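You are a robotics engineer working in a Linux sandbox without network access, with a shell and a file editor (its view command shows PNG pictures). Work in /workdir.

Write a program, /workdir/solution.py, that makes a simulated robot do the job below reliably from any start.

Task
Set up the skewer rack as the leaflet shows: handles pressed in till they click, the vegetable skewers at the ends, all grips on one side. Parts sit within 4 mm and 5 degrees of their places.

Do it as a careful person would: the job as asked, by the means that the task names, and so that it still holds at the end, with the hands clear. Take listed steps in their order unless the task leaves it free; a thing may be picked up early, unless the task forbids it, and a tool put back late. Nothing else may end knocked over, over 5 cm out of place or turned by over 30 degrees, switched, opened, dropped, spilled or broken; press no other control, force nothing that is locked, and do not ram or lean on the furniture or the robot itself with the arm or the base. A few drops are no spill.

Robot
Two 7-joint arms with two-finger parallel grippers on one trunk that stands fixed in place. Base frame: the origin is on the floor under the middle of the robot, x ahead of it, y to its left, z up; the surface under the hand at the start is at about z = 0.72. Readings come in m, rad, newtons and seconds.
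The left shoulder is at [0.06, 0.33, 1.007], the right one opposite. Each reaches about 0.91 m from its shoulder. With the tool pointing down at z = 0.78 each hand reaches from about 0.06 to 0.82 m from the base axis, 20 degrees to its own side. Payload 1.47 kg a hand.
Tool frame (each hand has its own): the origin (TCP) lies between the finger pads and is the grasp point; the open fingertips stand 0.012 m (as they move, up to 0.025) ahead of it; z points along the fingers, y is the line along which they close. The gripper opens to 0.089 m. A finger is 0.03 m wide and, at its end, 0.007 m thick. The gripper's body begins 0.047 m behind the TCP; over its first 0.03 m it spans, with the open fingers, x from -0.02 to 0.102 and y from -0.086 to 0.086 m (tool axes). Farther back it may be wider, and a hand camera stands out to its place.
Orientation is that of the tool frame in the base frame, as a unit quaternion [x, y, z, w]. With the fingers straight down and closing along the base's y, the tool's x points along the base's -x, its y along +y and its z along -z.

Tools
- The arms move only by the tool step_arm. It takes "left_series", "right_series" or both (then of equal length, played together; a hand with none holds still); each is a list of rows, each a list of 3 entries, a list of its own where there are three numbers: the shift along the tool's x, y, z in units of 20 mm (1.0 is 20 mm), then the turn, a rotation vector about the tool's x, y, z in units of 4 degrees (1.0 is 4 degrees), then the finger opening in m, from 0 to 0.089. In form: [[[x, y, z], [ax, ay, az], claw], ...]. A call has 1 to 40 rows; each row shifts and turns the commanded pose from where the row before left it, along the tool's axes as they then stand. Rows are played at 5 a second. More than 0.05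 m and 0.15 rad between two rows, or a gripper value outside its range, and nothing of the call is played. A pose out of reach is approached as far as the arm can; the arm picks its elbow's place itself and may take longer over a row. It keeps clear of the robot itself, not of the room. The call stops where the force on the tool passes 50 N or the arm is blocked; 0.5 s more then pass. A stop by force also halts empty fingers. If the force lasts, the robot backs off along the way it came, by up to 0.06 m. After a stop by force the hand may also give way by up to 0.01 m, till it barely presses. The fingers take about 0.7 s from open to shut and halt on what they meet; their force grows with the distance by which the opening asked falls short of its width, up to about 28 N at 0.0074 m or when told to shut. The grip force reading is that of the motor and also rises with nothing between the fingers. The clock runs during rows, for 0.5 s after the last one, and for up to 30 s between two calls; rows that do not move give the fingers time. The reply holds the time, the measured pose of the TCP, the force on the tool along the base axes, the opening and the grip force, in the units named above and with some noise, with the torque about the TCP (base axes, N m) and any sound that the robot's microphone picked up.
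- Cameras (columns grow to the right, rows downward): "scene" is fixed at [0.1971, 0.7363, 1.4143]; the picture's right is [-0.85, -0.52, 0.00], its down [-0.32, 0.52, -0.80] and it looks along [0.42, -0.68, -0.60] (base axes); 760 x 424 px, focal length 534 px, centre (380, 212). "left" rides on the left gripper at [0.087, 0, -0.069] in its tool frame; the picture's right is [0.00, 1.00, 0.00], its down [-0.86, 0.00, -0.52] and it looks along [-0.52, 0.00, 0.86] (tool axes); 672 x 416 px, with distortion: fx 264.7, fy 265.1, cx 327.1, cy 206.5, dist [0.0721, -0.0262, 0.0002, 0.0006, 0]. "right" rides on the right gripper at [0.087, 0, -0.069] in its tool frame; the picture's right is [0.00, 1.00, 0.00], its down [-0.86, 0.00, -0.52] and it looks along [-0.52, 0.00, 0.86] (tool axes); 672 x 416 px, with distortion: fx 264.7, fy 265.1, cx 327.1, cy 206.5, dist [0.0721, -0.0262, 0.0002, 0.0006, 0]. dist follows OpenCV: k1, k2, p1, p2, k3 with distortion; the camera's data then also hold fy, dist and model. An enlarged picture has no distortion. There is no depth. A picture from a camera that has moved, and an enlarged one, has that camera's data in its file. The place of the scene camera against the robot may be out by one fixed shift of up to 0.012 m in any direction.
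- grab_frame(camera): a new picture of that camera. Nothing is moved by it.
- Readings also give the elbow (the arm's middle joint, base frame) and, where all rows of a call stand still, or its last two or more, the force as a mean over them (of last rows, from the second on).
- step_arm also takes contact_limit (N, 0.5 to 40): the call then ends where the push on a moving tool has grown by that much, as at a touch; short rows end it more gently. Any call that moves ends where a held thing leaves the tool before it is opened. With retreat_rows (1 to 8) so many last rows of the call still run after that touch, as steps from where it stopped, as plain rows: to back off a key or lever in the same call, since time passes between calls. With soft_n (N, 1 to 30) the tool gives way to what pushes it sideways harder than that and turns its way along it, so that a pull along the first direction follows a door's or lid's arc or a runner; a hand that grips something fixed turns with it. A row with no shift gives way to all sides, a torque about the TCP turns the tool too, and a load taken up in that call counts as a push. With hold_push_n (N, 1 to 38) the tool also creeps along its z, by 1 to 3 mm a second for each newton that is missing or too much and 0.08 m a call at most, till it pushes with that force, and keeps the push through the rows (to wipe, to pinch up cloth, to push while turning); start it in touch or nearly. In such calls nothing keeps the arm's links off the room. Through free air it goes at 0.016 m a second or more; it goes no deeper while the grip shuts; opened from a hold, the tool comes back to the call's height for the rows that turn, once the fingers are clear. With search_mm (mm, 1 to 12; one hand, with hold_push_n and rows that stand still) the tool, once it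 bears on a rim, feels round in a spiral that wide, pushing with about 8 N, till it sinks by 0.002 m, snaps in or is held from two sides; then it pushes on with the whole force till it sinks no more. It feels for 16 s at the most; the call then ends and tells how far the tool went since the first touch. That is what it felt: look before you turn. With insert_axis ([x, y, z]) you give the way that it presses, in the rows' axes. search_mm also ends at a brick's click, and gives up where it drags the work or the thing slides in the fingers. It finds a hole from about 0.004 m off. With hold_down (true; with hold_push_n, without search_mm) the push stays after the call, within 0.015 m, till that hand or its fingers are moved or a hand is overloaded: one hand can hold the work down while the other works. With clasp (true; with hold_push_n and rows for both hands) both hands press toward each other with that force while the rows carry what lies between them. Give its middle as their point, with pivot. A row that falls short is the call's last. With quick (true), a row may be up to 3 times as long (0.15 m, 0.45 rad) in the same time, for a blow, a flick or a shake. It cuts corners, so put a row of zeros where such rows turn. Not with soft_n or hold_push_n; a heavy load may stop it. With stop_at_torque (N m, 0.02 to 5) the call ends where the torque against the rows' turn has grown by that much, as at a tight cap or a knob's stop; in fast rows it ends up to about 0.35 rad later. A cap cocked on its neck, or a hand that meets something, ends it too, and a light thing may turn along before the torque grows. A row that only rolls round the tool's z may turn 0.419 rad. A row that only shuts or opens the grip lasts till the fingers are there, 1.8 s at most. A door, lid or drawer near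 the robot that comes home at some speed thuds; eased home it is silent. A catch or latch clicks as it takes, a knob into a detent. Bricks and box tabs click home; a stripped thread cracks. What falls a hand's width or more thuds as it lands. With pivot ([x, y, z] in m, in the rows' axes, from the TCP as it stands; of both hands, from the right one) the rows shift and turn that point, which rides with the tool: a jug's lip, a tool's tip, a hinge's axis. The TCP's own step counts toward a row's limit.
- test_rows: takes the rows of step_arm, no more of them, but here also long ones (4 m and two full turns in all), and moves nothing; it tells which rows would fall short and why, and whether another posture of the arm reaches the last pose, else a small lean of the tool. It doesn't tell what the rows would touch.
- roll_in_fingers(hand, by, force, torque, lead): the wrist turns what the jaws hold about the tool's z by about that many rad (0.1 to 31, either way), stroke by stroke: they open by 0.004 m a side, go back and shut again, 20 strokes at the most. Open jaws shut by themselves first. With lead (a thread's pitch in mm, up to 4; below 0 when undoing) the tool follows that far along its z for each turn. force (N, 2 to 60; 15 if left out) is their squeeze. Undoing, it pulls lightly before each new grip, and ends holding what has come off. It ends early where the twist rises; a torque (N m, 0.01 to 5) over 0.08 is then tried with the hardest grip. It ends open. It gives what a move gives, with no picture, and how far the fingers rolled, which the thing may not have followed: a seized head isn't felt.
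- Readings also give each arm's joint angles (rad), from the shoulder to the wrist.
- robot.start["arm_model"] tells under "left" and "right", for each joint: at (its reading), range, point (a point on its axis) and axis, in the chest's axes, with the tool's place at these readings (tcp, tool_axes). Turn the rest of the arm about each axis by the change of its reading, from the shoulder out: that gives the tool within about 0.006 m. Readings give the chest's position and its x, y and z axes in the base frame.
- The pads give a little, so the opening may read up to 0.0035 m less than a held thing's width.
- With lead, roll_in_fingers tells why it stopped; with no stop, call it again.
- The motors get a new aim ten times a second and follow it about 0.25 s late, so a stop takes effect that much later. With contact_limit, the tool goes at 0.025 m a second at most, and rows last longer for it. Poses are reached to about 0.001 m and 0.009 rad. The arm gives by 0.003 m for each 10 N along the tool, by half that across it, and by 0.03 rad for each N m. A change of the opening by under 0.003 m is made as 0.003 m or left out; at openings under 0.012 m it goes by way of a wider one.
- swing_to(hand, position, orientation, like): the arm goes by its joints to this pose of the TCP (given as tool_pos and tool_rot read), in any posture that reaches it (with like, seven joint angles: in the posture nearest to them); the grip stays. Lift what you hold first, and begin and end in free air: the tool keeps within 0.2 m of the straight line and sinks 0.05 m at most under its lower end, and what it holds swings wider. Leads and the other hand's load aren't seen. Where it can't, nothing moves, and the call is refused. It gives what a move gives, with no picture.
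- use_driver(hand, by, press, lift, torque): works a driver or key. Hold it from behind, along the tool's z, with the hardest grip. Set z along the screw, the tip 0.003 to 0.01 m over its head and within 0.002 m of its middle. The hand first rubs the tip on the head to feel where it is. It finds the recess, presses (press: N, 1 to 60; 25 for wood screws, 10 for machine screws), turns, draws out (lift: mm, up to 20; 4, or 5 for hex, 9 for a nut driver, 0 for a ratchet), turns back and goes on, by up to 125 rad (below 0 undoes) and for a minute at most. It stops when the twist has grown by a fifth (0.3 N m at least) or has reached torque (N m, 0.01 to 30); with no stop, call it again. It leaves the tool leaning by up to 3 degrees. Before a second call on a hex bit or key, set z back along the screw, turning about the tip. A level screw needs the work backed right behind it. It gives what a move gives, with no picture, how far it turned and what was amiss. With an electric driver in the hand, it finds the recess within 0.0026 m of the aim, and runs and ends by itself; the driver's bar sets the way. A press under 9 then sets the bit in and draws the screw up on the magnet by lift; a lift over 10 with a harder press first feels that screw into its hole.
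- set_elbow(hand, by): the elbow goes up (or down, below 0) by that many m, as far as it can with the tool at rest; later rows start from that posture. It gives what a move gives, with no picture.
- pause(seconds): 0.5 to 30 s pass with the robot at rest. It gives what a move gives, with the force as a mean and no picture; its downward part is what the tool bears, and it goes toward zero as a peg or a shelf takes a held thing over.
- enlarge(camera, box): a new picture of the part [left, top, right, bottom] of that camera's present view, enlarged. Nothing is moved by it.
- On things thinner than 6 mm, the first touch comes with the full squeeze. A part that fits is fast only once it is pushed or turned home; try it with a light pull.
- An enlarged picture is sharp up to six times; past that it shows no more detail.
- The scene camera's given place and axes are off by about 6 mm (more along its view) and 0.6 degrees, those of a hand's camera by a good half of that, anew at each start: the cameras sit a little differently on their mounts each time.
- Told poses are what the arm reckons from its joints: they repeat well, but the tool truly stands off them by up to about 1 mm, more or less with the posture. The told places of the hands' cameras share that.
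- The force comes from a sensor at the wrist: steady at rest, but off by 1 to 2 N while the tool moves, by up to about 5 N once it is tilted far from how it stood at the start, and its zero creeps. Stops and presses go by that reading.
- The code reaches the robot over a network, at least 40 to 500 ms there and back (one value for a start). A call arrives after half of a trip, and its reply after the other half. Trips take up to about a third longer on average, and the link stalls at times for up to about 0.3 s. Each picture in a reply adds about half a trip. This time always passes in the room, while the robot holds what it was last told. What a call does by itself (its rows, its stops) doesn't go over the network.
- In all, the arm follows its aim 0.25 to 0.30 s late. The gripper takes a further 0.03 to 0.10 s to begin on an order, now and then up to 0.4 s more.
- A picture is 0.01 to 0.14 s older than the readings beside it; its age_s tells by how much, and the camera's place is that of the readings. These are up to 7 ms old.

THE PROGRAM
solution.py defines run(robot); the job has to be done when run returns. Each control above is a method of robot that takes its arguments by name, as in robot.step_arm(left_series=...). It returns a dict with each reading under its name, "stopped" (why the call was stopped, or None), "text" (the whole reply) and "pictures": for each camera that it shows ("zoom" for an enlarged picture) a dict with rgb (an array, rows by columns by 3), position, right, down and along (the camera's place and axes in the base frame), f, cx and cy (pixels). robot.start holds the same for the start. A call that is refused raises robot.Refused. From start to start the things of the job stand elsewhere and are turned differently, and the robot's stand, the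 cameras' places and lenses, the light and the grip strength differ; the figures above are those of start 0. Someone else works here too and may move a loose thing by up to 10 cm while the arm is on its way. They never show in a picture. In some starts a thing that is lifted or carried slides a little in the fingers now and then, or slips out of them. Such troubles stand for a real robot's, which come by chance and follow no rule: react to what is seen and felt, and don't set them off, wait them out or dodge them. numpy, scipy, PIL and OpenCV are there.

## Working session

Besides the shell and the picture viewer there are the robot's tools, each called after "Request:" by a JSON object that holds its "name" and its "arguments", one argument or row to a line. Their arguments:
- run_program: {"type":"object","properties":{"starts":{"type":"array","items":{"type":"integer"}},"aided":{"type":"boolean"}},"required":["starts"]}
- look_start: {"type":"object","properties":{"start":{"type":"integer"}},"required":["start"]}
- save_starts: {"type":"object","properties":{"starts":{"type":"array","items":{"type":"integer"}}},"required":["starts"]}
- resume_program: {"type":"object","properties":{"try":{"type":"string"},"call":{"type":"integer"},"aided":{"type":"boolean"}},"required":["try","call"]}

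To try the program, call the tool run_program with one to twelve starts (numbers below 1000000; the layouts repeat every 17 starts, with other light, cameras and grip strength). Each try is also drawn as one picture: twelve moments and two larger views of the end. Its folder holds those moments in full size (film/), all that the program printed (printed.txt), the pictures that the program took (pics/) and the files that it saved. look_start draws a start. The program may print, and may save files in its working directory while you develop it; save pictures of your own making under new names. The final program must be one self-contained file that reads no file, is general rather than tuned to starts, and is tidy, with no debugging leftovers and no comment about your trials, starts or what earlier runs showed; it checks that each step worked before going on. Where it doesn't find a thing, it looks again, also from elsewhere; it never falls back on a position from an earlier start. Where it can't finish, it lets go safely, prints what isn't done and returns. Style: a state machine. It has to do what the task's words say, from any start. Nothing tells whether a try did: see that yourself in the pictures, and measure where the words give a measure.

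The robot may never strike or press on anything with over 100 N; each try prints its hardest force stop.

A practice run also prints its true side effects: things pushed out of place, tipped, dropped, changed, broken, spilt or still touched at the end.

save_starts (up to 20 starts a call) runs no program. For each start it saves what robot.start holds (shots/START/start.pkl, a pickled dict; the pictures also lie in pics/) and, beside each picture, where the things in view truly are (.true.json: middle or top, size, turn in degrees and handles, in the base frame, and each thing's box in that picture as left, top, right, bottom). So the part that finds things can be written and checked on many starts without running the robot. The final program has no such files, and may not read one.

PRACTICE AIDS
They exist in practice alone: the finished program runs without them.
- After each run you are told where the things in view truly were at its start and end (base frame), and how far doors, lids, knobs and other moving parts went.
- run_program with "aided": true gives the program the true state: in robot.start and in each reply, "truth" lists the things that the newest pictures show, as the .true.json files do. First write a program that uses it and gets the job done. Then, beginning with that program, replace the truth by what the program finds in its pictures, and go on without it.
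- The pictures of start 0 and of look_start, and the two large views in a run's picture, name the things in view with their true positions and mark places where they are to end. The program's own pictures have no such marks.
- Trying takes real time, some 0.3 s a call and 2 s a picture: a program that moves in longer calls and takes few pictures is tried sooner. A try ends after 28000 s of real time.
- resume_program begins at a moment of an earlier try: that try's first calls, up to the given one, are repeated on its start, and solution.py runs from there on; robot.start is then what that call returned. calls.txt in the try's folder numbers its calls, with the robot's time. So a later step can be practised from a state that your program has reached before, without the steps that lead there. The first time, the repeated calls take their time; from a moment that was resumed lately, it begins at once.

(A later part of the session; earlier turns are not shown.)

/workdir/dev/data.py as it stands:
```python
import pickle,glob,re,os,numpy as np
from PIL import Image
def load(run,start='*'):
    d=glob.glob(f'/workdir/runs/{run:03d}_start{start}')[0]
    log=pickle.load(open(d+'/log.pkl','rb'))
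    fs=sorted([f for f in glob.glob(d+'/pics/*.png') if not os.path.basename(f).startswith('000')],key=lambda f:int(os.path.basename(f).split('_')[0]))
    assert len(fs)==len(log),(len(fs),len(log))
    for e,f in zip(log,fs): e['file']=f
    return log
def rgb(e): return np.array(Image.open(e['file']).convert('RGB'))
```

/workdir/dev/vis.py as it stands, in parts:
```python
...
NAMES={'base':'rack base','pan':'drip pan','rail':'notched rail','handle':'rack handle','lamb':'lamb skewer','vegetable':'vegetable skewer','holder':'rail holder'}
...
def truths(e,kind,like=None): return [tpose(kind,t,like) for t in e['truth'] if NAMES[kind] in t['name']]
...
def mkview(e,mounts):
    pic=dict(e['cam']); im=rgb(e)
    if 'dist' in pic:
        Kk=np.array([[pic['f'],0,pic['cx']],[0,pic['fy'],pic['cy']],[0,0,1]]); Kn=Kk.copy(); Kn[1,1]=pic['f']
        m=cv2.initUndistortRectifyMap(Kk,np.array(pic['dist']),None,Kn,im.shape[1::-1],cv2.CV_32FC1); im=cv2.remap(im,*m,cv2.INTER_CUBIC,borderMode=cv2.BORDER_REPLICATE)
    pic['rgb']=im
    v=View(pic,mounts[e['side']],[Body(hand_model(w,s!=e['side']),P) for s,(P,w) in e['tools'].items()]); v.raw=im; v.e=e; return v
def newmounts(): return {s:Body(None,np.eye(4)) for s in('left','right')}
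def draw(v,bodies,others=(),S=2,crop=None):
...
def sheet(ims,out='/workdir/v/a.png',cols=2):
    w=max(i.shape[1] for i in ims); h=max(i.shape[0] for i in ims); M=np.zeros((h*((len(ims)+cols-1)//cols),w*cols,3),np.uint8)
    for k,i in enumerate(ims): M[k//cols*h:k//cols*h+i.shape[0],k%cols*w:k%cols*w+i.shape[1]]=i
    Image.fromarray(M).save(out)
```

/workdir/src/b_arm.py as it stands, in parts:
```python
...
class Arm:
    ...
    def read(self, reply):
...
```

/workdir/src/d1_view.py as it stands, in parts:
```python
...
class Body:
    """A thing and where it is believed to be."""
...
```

```bash
cd /workdir && cat dev/proto.py
```

```text
import pickle, time, traceback
np.set_printoptions(precision=4, suppress=True, linewidth=200)
NAMES={'base':'rack base','pan':'drip pan','rail':'notched rail','handle':'rack handle','lamb':'lamb skewer','veg':'vegetable skewer','holder':'rail holder'}
EXT={'base':([-.14,-.082,0],[.14,.082,.022]),'pan':([-.102,-.058,0],[.102,.058,.026]),'rail':([-.108,-.02,0],[.108,.02,.06]),
     'handle':([-.036,-.02,-.01],[.036,.02,.076]),'lamb':([-.02,-.02,-.012],[.2,.02,.012]),'veg':([-.02,-.02,-.012],[.2,.02,.012])}
def corners(kind): return np.array(list(itertools.product(*zip(*EXT[kind]))))
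def tpose(kind,t,like=None):
    c=t['centre']; y=t['yaw']*DEG
    if kind in('handle','lamb','veg'): y+=np.pi/2
    ref=0 if like is None else heading(like)
    y=ref+near_angle(2*(y-ref))/2
    if kind in('lamb','veg'): return pose(c[0],c[1],c[2],y)@pose(-0.091)
    return pose(c[0],c[1],c[2]-{'base':.011,'pan':.013,'rail':.030,'handle':.038,'holder':.01}[kind],y)
class Proto:
    def __init__(s,robot):
        s.r=robot; s.L=Arm(robot,'left'); s.R=Arm(robot,'right'); s.log=[]; s.cams=robot.start['pictures']; s.truth=robot.start.get('truth',[]); s.t=0
        s.base=None; s.done=[]
    def shot(s,arm,tag,pts=None,**info):
        if pts is None: rep=s.r.grab_frame(camera=arm.side); pic=rep['pictures'][arm.side]
        else:
            q=apply(inverse(arm.pose),pts)-CAMERA_PLACE; d=np.maximum(q@[-0.517,0,0.856],0.03)
            uv=np.array([327.,206.])+264.7*np.c_[q[:,1]/d,q@[-0.856,0,-0.517]/d]
            lo=np.clip(uv.min(0)-22,0,[672,416]); hi=np.clip(uv.max(0)+22,0,[672,416])
            z=np.clip(min(672/max(hi[0]-lo[0],1),416/max(hi[1]-lo[1],1)),1,4); h=np.array([336,208])/z
            c=np.clip((lo+hi)/2,h,[672,416]-h)
            rep=s.r.enlarge(camera=arm.side,box=[int(round(v)) for v in (*(c-h),*(c+h))]); pic=rep['pictures']['zoom']
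        s.truth=rep.get('truth',[]); s.t=len(s.log)
        s.log.append(dict(tag=tag,side=arm.side,cam={k:v for k,v in pic.items() if k!='rgb'},tools={a.side:(a.pose.copy(),a.width) for a in (s.L,s.R)},truth=s.truth,base=s.base,done=list(s.done),**info))
        return rep
    def all(s,kind): return [t for t in s.truth if NAMES[kind] in t['name']]
    def near(s,kind,P):
        c=[(length(tpose(kind,t,P)[:3,3]-P[:3,3]),i,t) for i,t in enumerate(s.all(kind))]
        if not c: return None,None
        t=min(c)[2]; return tpose(kind,t,P),t
    def survey(s):
        seen={k:[] for k in NAMES}
        for arm,tg,tw in [(s.R,(0.62,-0.10),100),(s.R,(0.62,-0.32),90),(s.L,(0.60,0.12),-100),(s.L,(0.64,0.36),-90),(s.L,(0.80,0.33),0)]:
            arm.travel(view_from_above(arm,np.r_[tg,TABLE],0.42,tw*DEG)); s.shot(arm,'survey')
            for k in NAMES:
                for t in s.all(k):
                    P=tpose(k,t)
                    if all(length(P[:3,3]-Q[:3,3])>0.02 for Q in seen[k]): seen[k].append(P)
        print({k:len(v) for k,v in seen.items()}); s.seen=seen; s.base=seen['base'][-1]
    def park(s,arm):
        arm.travel(view_from_above(arm,np.array([0.52,arm.sign*0.36,TABLE]),0.36,-arm.sign*90*DEG))
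    def calib(s):
        for arm,other in((s.L,s.R),(s.R,s.L)):
            s.park(other)
            for tw,lean in((115,0),(0,25),(-115,0)):
                arm.travel(view_from_above(arm,apply(s.base,[0,0,.02]),0.26,arm.sign*tw*DEG,lean*DEG)); s.shot(arm,'calib',apply(s.base,corners('base')))
                s.rebase()
    def rebase(s):
        P,t=s.near('base',s.base)
        if P is not None:
            if length(P[:3,3]-s.base[:3,3])>0.0025: print('  EVENT base moved',s.base[:3,3],'->',P[:3,3],np.degrees(heading(P)-heading(s.base)),'t',s.t)
            s.base=P
    def slide(s):
        B=s.base; far=max(length((apply(B,[x,0,0])-s.L.shoulder)[:2]) for x in(-.128,.128))
        if far<0.752: return
        d=unit((np.array([0.06,0.15,0])-B[:3,3])*[1,1,0]); arm=s.L; s.park(s.R)
        hs=[wall_hold(0,y*SLOT_Y,BASE[2],0.011,f,p*DEG) for y in(-1,1) for f in(0,np.pi) for p in (0,10)]+[pose(yaw=a)@pose(.122,0,0,np.pi/2)@wall_hold(0,0,BASE[2],0.011,f,0) for a in (0,np.pi) for f in (0,np.pi)]
        hs=sorted(hs,key=lambda h:effort(arm,B@h)+3*abs(np.cross(unit((B[:3,:3]@h[:3,3])*[1,1,0]),d)[2]))
        G=B@hs[0]; arm.grip(0.055); arm.travel(raised(G,0.04)); s.shot(arm,'slide0',apply(s.base,corners('base'))); s.rebase(); G=s.base@hs[0]
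        arm.go(raised(G,0.02)); print('slide touch',arm.feel(G,4)); arm.grip(0); print('slide w',arm.width,hs[0][:3,3])
        arm.play(arm.rows([shifted(arm.pose,d*0.044)],0.006)+arm.still(1)); print('F',arm.force); arm.grip(0.055); arm.go(raised(arm.pose,0.12)); s.shot(arm,'slide1',apply(s.base,corners('base'))); s.rebase()
    def settle(s,arm,G):
        for i in range(2):
            if length(arm.pose[:2,3]-G[:2,3])<0.0006: break
            arm.go(G)
    def item(s,kind,src,seats,tries=0):
        if not tries: s.cur=src
        arm,other=(s.R,s.L) if kind in('lamb','veg') else (s.L,s.R); hk='skewer' if kind in('lamb','veg') else kind
        op={'pan':.024,'rail':.024,'handle':.038,'skewer':.028}[hk]
        for attempt in range(4):
            plans=ranked_plans(arm,hk,src,[s.base@q for q in seats])
            if not plans: print('NO PLAN',kind); return False
            cost,hold,i=plans[0]; seat=seats[i]
            if attempt==0:
                arm.opening=op; arm.travel(raised(src@hold,0.11))
                for f in side_views(other,s.base@seat@hold,(s.base@seat)[:3,0])[:6]:
                    if other.can_go(*other.route(f)): other.opening=WIDE_OPEN; other.travel(f); break
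                    print('  spot refused')
            again=False
            for h in (0.11,0.04):
                if h==0.11:
                    if attempt: arm.opening=op; arm.travel(raised(src@hold,h))
                else: arm.go(raised(src@hold,h))
                s.shot(arm,'pick%d'%(h*1000),None if h==0.11 else apply(src,corners(kind)),kind=kind,part=src)
                P,t=s.near(kind,src)
                if P is None:
                    s.truth=s.r.grab_frame(camera='scene')['truth']; s.log.append(dict(tag='scene')); P,t=s.near(kind,src)
                if P is None: print('LOST',kind); return False
                if length(P[:3,3]-src[:3,3])>0.004 or abs(near_angle(heading(P)-heading(src)))>0.06:
                    print('  EVENT moved',kind,'at h',h,src[:3,3],'->',P[:3,3],'dyaw %.0f'%np.degrees(near_angle(heading(P)-heading(src))),'tilt',t['tilt'],'t',s.t); src=P; again=True; break
                src=P
            if not again: break
        G=src@hold
        if hk=='pan': G=G
        touched=arm.feel(G,4); arm.grip(0); w=arm.width; held=inverse(arm.pose)@src
        z=hold[:3,2]; print(kind,'hold pitch %.0f roll %.0f'%tuple(np.degrees(np.arcsin(z[:2]))),'touched' if touched else '','w',w,'F',arm.force,'err',(arm.pose[:3,3]-G[:3,3])*1000)
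        held=inverse(G)@src; d=between(G,arm.pose); held[:3,3]-=d[:3]*[1,0,1]
        load=[apply(held,corners(kind))]
        def report(tag):
            P,t=s.near(kind,arm.pose@held)
            if P is None: print('   ',tag,'not seen'); return None
            e=between(arm.pose@held,P)[:3]*1000
            print('   ',tag,'off',np.round(e,1),'tilt',t['tilt'],'w',arm.width,'F',arm.force,'t',s.t,'EVENT slide' if length(e)>(9 if hk=='pan' else 4) or t['tilt']>(7 if hk=='pan' else 3) else ''); return P
        try:
            arm.go(raised(arm.pose,0.03),stride=0.015)
            T=s.base@seat@inverse(held); hov={'pan':.028,'rail':.020,'handle':.019,'skewer':.022}[hk]
            arm.travel(raised(T,hov+0.012),load,stride=0.03); arm.go(raised(T,hov))
        except Setback as e:
            print('  EVENT setback',e,'w',arm.width,'at',arm.pose[:3,3]); s.r.pause(seconds=1); s.shot(arm,'drop',kind=kind); s.truth=s.r.grab_frame(camera='scene')['truth']; s.log.append(dict(tag='scene'))
            print('   from',src[:3,3],'seat',(s.base@seat)[:3,3],s.all(kind)); arm.grip(op); arm.go(raised(arm.pose,0.08)); s.shot(arm,'drop2',kind=kind); s.shot(other,'drop3',kind=kind)
            s.truth=s.r.grab_frame(camera='scene')['truth']+s.log[-2]['truth']; s.log.append(dict(tag='scene'))
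            c=[t for t in s.all(kind) if all(length(tpose(kind,t,Q)[:3,3]-Q[:3,3])>0.006 for Q in [s.base@q for k,q in s.done]+[Q for Q in s.seen[kind] if Q is not s.cur])]
            print('   lies',c[:1])
            if c:
                P=tpose(kind,c[0],src)
                s.park(other)
                for tw in (-60,60):
                    try: arm.opening=WIDE_OPEN; arm.travel(view_from_above(arm,np.array(c[0]['centre']),0.26,tw*DEG)); s.shot(arm,'dropview',kind=kind)
                    except Setback as e2: print(e2)
                if c[0]['tilt']<8 and tries<2: return s.item(kind,P,seats,tries+1)
            return False
        P=arm.pose@held; pts=apply(P,corners(kind))
        s.shot(other,'spot',np.vstack([pts,apply(s.base,corners('base'))]),kind=kind,part=P,held=held,worker=arm.side); s.rebase()
        s.shot(arm,'inhand',pts,kind=kind,part=P,held=held,worker=arm.side); Q=report('hover')
        if Q is not None and hk!='pan':
            e=between(P,Q)[:3]
            if length(e)>0.003: held=held@pose(e[0],0,e[2])
        T=s.base@seat@inverse(held); s.settle(arm,raised(T,hov-0.003))
        hit=arm.feel(raised(T,-0.003),2.5); dz=(arm.pose[2,3]-T[2,3])*1000
        print('    down',hit,'dz %.1f'%dz,'xy',(arm.pose[:2,3]-T[:2,3])*1000,'F',arm.force)
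        def onward():
            tr=[]
            for k in range(7):
                if arm.pose[2,3]-T[2,3]<0.003 or arm.force[2]>6: break
                dl=np.r_[np.clip(arm.force[:2]*0.00022,-0.002,0.002),-0.003]
                arm.play(arm.rows([shifted(arm.pose,dl)],0.003)+arm.still(1)); tr.append((*np.round(arm.force).astype(int).tolist(),round(float(arm.pose[2,3]-T[2,3])*1000,1)))
            if tr: print('    onward',tr)
            return (arm.pose[2,3]-T[2,3])*1000
        if hk!='pan': dz=onward()
        if hk!='pan' and dz>7:
            for o in [(1.5,0),(-1.5,0),(0,1.5),(0,-1.5)]:
                T2=shifted(T,np.r_[o,0]/1000); arm.go(raised(T2,hov)); s.settle(arm,raised(T2,hov-0.003)); arm.feel(raised(T2,-0.003),2.5); dz=onward(); print('    retry',o,'dz %.1f'%dz)
                if dz<7: break
        if hk=='handle' and dz<7:
            arm.clicked=False; total=np.zeros(3); tr=[]
            for k in range(12):
                dl=np.r_[np.clip(arm.force[:2]*0.00022,-0.002,0.002),-0.0035]; total+=dl; was=arm.clicked
                arm.play(arm.rows([shifted(arm.pose,dl)],0.003)+arm.still(2)); tr.append((*np.round(arm.force).astype(int).tolist(),round(float(arm.pose[2,3]-T[2,3])*1000,1),'SNAP' if arm.clicked and not was else ''))
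                if arm.clicked or arm.force[2]>38: break
            print('    press',tr)
            arm.play(arm.rows([shifted(arm.pose,-total*[0,0,0.7])],0.004)+arm.still(2)); print('    unload F',arm.force,'dz %.1f'%((arm.pose[2,3]-T[2,3])*1000))
        arm.grip({'pan':.016,'rail':.02,'handle':.036,'skewer':.026}[hk]); arm.go(shifted(arm.pose,-0.035*arm.pose[:3,2]),raised(arm.pose,0.11))
        S=s.base@seat; s.done.append((kind,seat))
        s.shot(other,'spot_after',np.vstack([apply(S,corners(kind)),apply(s.base,corners('base'))]),kind=kind,part=S); s.rebase()
        s.shot(arm,'after',None,kind=kind,part=S); S=s.base@seat; P,t=s.near(kind,S)
        if P is not None: print('    seated off',np.round(between(S,P)[:3]*1000,1),'tilt',t['tilt'],'t',s.t)
        return True
    def run(s):
        s.survey(); s.calib(); s.park(s.R); s.slide()
        s.item('pan',s.seen['pan'][-1],[pose(0,0,.008,f) for f in(0,np.pi)])
        far=lambda q:-length(apply(s.base,q)-s.L.shoulder)
        for y,src in zip(sorted((-SLOT_Y,SLOT_Y),key=lambda y:far([0,y,0])),sorted(s.seen['rail'],key=lambda P:-P[0,3])):
            s.item('rail',src,[pose(0,y,.008,f) for f in(0,np.pi)])
        for x,src in zip(sorted((-.128,.128),key=lambda x:far([x,0,0])),s.seen['handle']):
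            s.item('handle',src,[pose(x,0,.009,f) for f in(-np.pi/2,np.pi/2)])
        side=min((-1,1),key=lambda k:length(apply(s.base,[0,k*.1,0])-s.R.shoulder)); s.park(s.L)
        for kind,xs in(('lamb',NOTCHES[1:5]),('veg',NOTCHES[::5])):
            for x,src in zip(xs,s.seen[kind]): s.item(kind,src,[pose(x,side*.103,.058,-side*np.pi/2)])
        s.park(s.R); s.L.opening=WIDE_OPEN; s.L.travel(view_from_above(s.L,apply(s.base,[0,0,.05]),0.3,0)); s.shot(s.L,'final')
class Tap:
    def __init__(s,r): s._r=r; s.start=r.start; s.Refused=r.Refused; s.calls=[]
    def __getattr__(s,n):
        def f(**k):
            rep=getattr(s._r,n)(**k); s.calls.append((n,k,{a:b for a,b in rep.items() if a!='pictures'})); return rep
        return f
def run(robot):
    import contextlib,sys
    tap=Tap(robot); p=Proto(tap)
    with open('out.txt','w') as fh, contextlib.redirect_stdout(fh):
        try: p.run()
        except Exception: traceback.print_exc(file=sys.stdout); print(tap.calls[-1][2]['text'])
    pickle.dump(p.log,open('log.pkl','wb')); pickle.dump(tap.calls,open('calls.pkl','wb'))
```

```bash
cd /workdir && cat dev/v1.py; python - <<'E'
exec(open('dev/vis.py').read())
log=load(10,17)
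for i,e in enumerate(log): print(i,e['tag'],e.get('side'),e.get('kind'),round(e['cam']['f']) if 'cam' in e else '',end=' | ')
print()
print(log[0]['truth'][:3])
E
```

```text
from vis import *
ims=[]
for r in RUNS[1:]:
    L=load(*r); ims.append(cv2.resize(rgb(L[3]),None,fx=0.55,fy=0.55,interpolation=cv2.INTER_AREA))
sheet(ims,cols=4)
print({k:(len(m.edges),len(m.patches),len(m.boxes)) for k,m in MODELS.items()})
0 survey right None 265 | 1 survey right None 265 | 2 survey left None 265 | 3 survey left None 265 | 4 survey left None 265 | 5 calib left None 403 | 6 calib left None 361 | 7 calib left None 419 | 8 calib right None 413 | 9 calib right None 408 | 10 calib right None 399 | 11 slide0 left None 274 | 12 slide1 left None 349 | 13 pick110 left pan 265 | 14 pick40 left pan 312 | 15 spot right pan 438 | 16 inhand left pan 274 | 17 spot_after right pan 438 | 18 after left pan 265 | 19 pick110 left rail 265 | 20 pick40 left rail 274 | 21 spot right rail 402 | 22 inhand left rail 274 | 23 spot_after right rail 428 | 24 after left rail 265 | 25 pick110 left rail 265 | 26 pick40 left rail 295 | 27 spot right rail 404 | 28 inhand left rail 274 | 29 spot_after right rail 421 | 30 after left rail 265 | 31 pick110 left handle 265 | 32 pick40 left handle 558 | 33 spot right handle 619 | 34 inhand left handle 433 | 35 spot_after right handle 619 | 36 after left handle 265 | 37 pick110 left handle 265 | 38 pick40 left handle 538 | 39 spot right handle 310 | 40 inhand left handle 437 | 41 spot_after right handle 326 | 42 after left handle 265 | 43 pick110 right lamb 265 | 44 pick40 right lamb 392 | 45 spot left lamb 518 | 46 inhand right lamb 322 | 47 spot_after left lamb 517 | 48 after right lamb 265 | 49 pick110 right lamb 265 | 50 pick40 right lamb 391 | 51 spot left lamb 524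 | 52 inhand right lamb 321 | 53 spot_after left lamb 524 | 54 after right lamb 265 | 55 pick110 right lamb 265 | 56 pick40 right lamb 390 | 57 spot left lamb 442 | 58 inhand right lamb 323 | 59 spot_after left lamb 441 | 60 after right lamb 265 | 61 pick110 right lamb 265 | 62 pick40 right lamb 392 | 63 spot left lamb 392 | 64 inhand right lamb 322 | 65 spot_after left lamb 416 | 66 after right lamb 265 | 67 pick110 right veg 265 | 68 pick40 right veg 392 | 69 spot left veg 555 | 70 inhand right veg 322 | 71 spot_after left veg 554 | 72 after right veg 265 | 73 pick110 right veg 265 | 74 pick40 right veg 392 | 75 spot left veg 320 | 76 inhand right veg 321 | 77 spot_after left veg 337 | 78 after right veg 265 | 79 final left None 265 | 
[{'name': 'skewer rack base', 'centre': [0.687, 0.015, 0.731], 'size': [0.28, 0.164, 0.022], 'yaw': -76.0, 'tilt': 0, 'foot_top_z': [0.72, 0.742]}, {'name': 'drip pan', 'centre': [0.749, 0.352, 0.733], 'size': [0.204, 0.116, 0.026], 'yaw': -87.0, 'tilt': 0, 'foot_top_z': [0.72, 0.746]}, {'name': 'notched rail', 'centre': [0.565, 0.329, 0.756], 'size': [0.216, 0.003, 0.06], 'yaw': -84.0, 'tilt': 0, 'foot_top_z': [0.726, 0.786]}]
```

```bash
cd /workdir && cat > dev/v2.py <<'E'
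from vis import *
L=load(10,17); m=newmounts()
def bodies(e):
    out=[]
    for k in NAMES:
        for P in truths(e,k):
            if k in ('lamb','vegetable'):
                out.append(Body(MODELS[k],P))
            else: out.append(Body(MODELS[k],P))
    return out
ims=[]
for i in map(int,sys.argv[1:]):
    e=L[i]; v=mkview(e,m); ims.append(draw(v,bodies(e),S=1.4))
sheet(ims,cols=2)
E
cd dev && python v2.py 1 3 5 20
```

```text
(no output)
```

View /workdir/v/a.png

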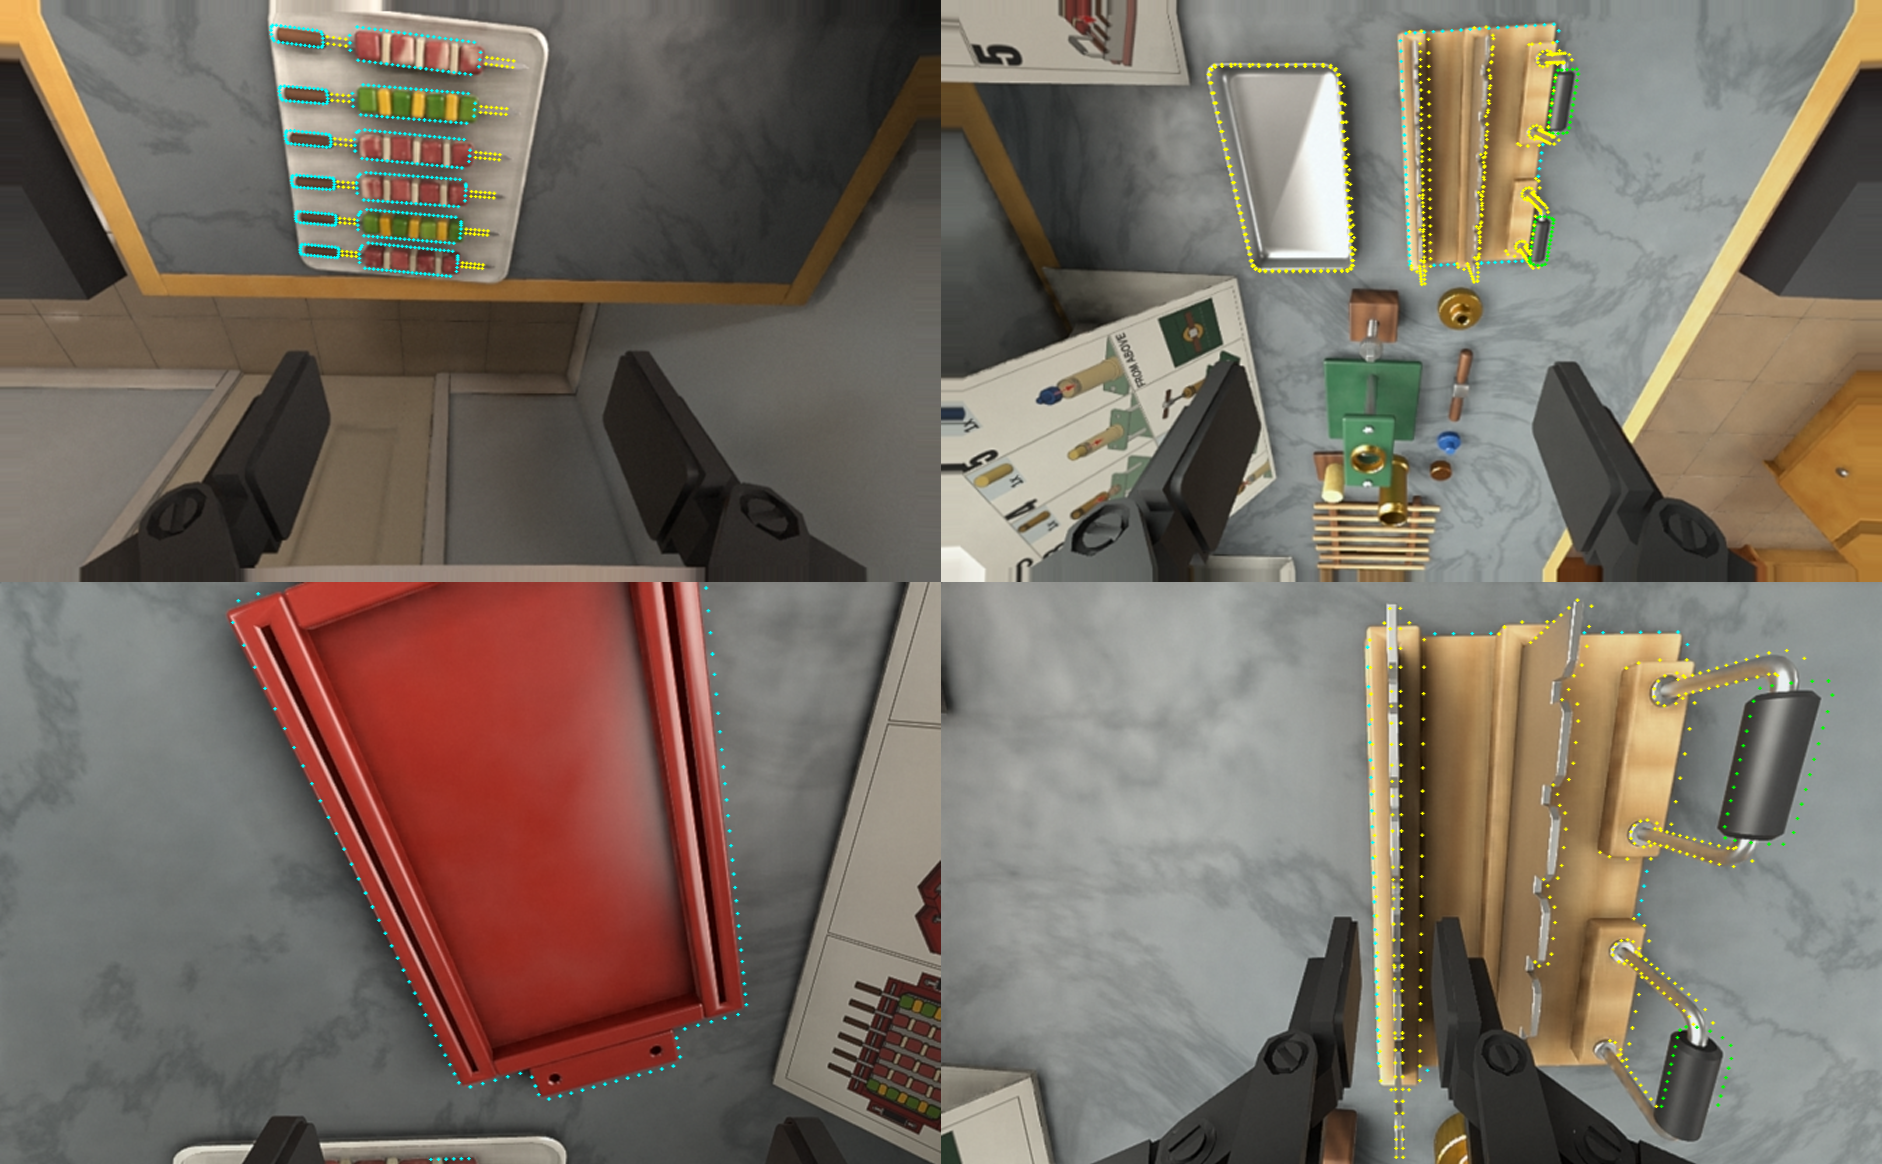

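```bash
cd /workdir/dev && python - <<'E'
from vis import *
L=load(10,17)
sheet([cv2.resize(rgb(L[i]),None,fx=0.95,fy=0.95) for i in (14,15,16,21,22,23,32,33,34,44,45,46)],cols=3)
E
```

```text
(no output)
```

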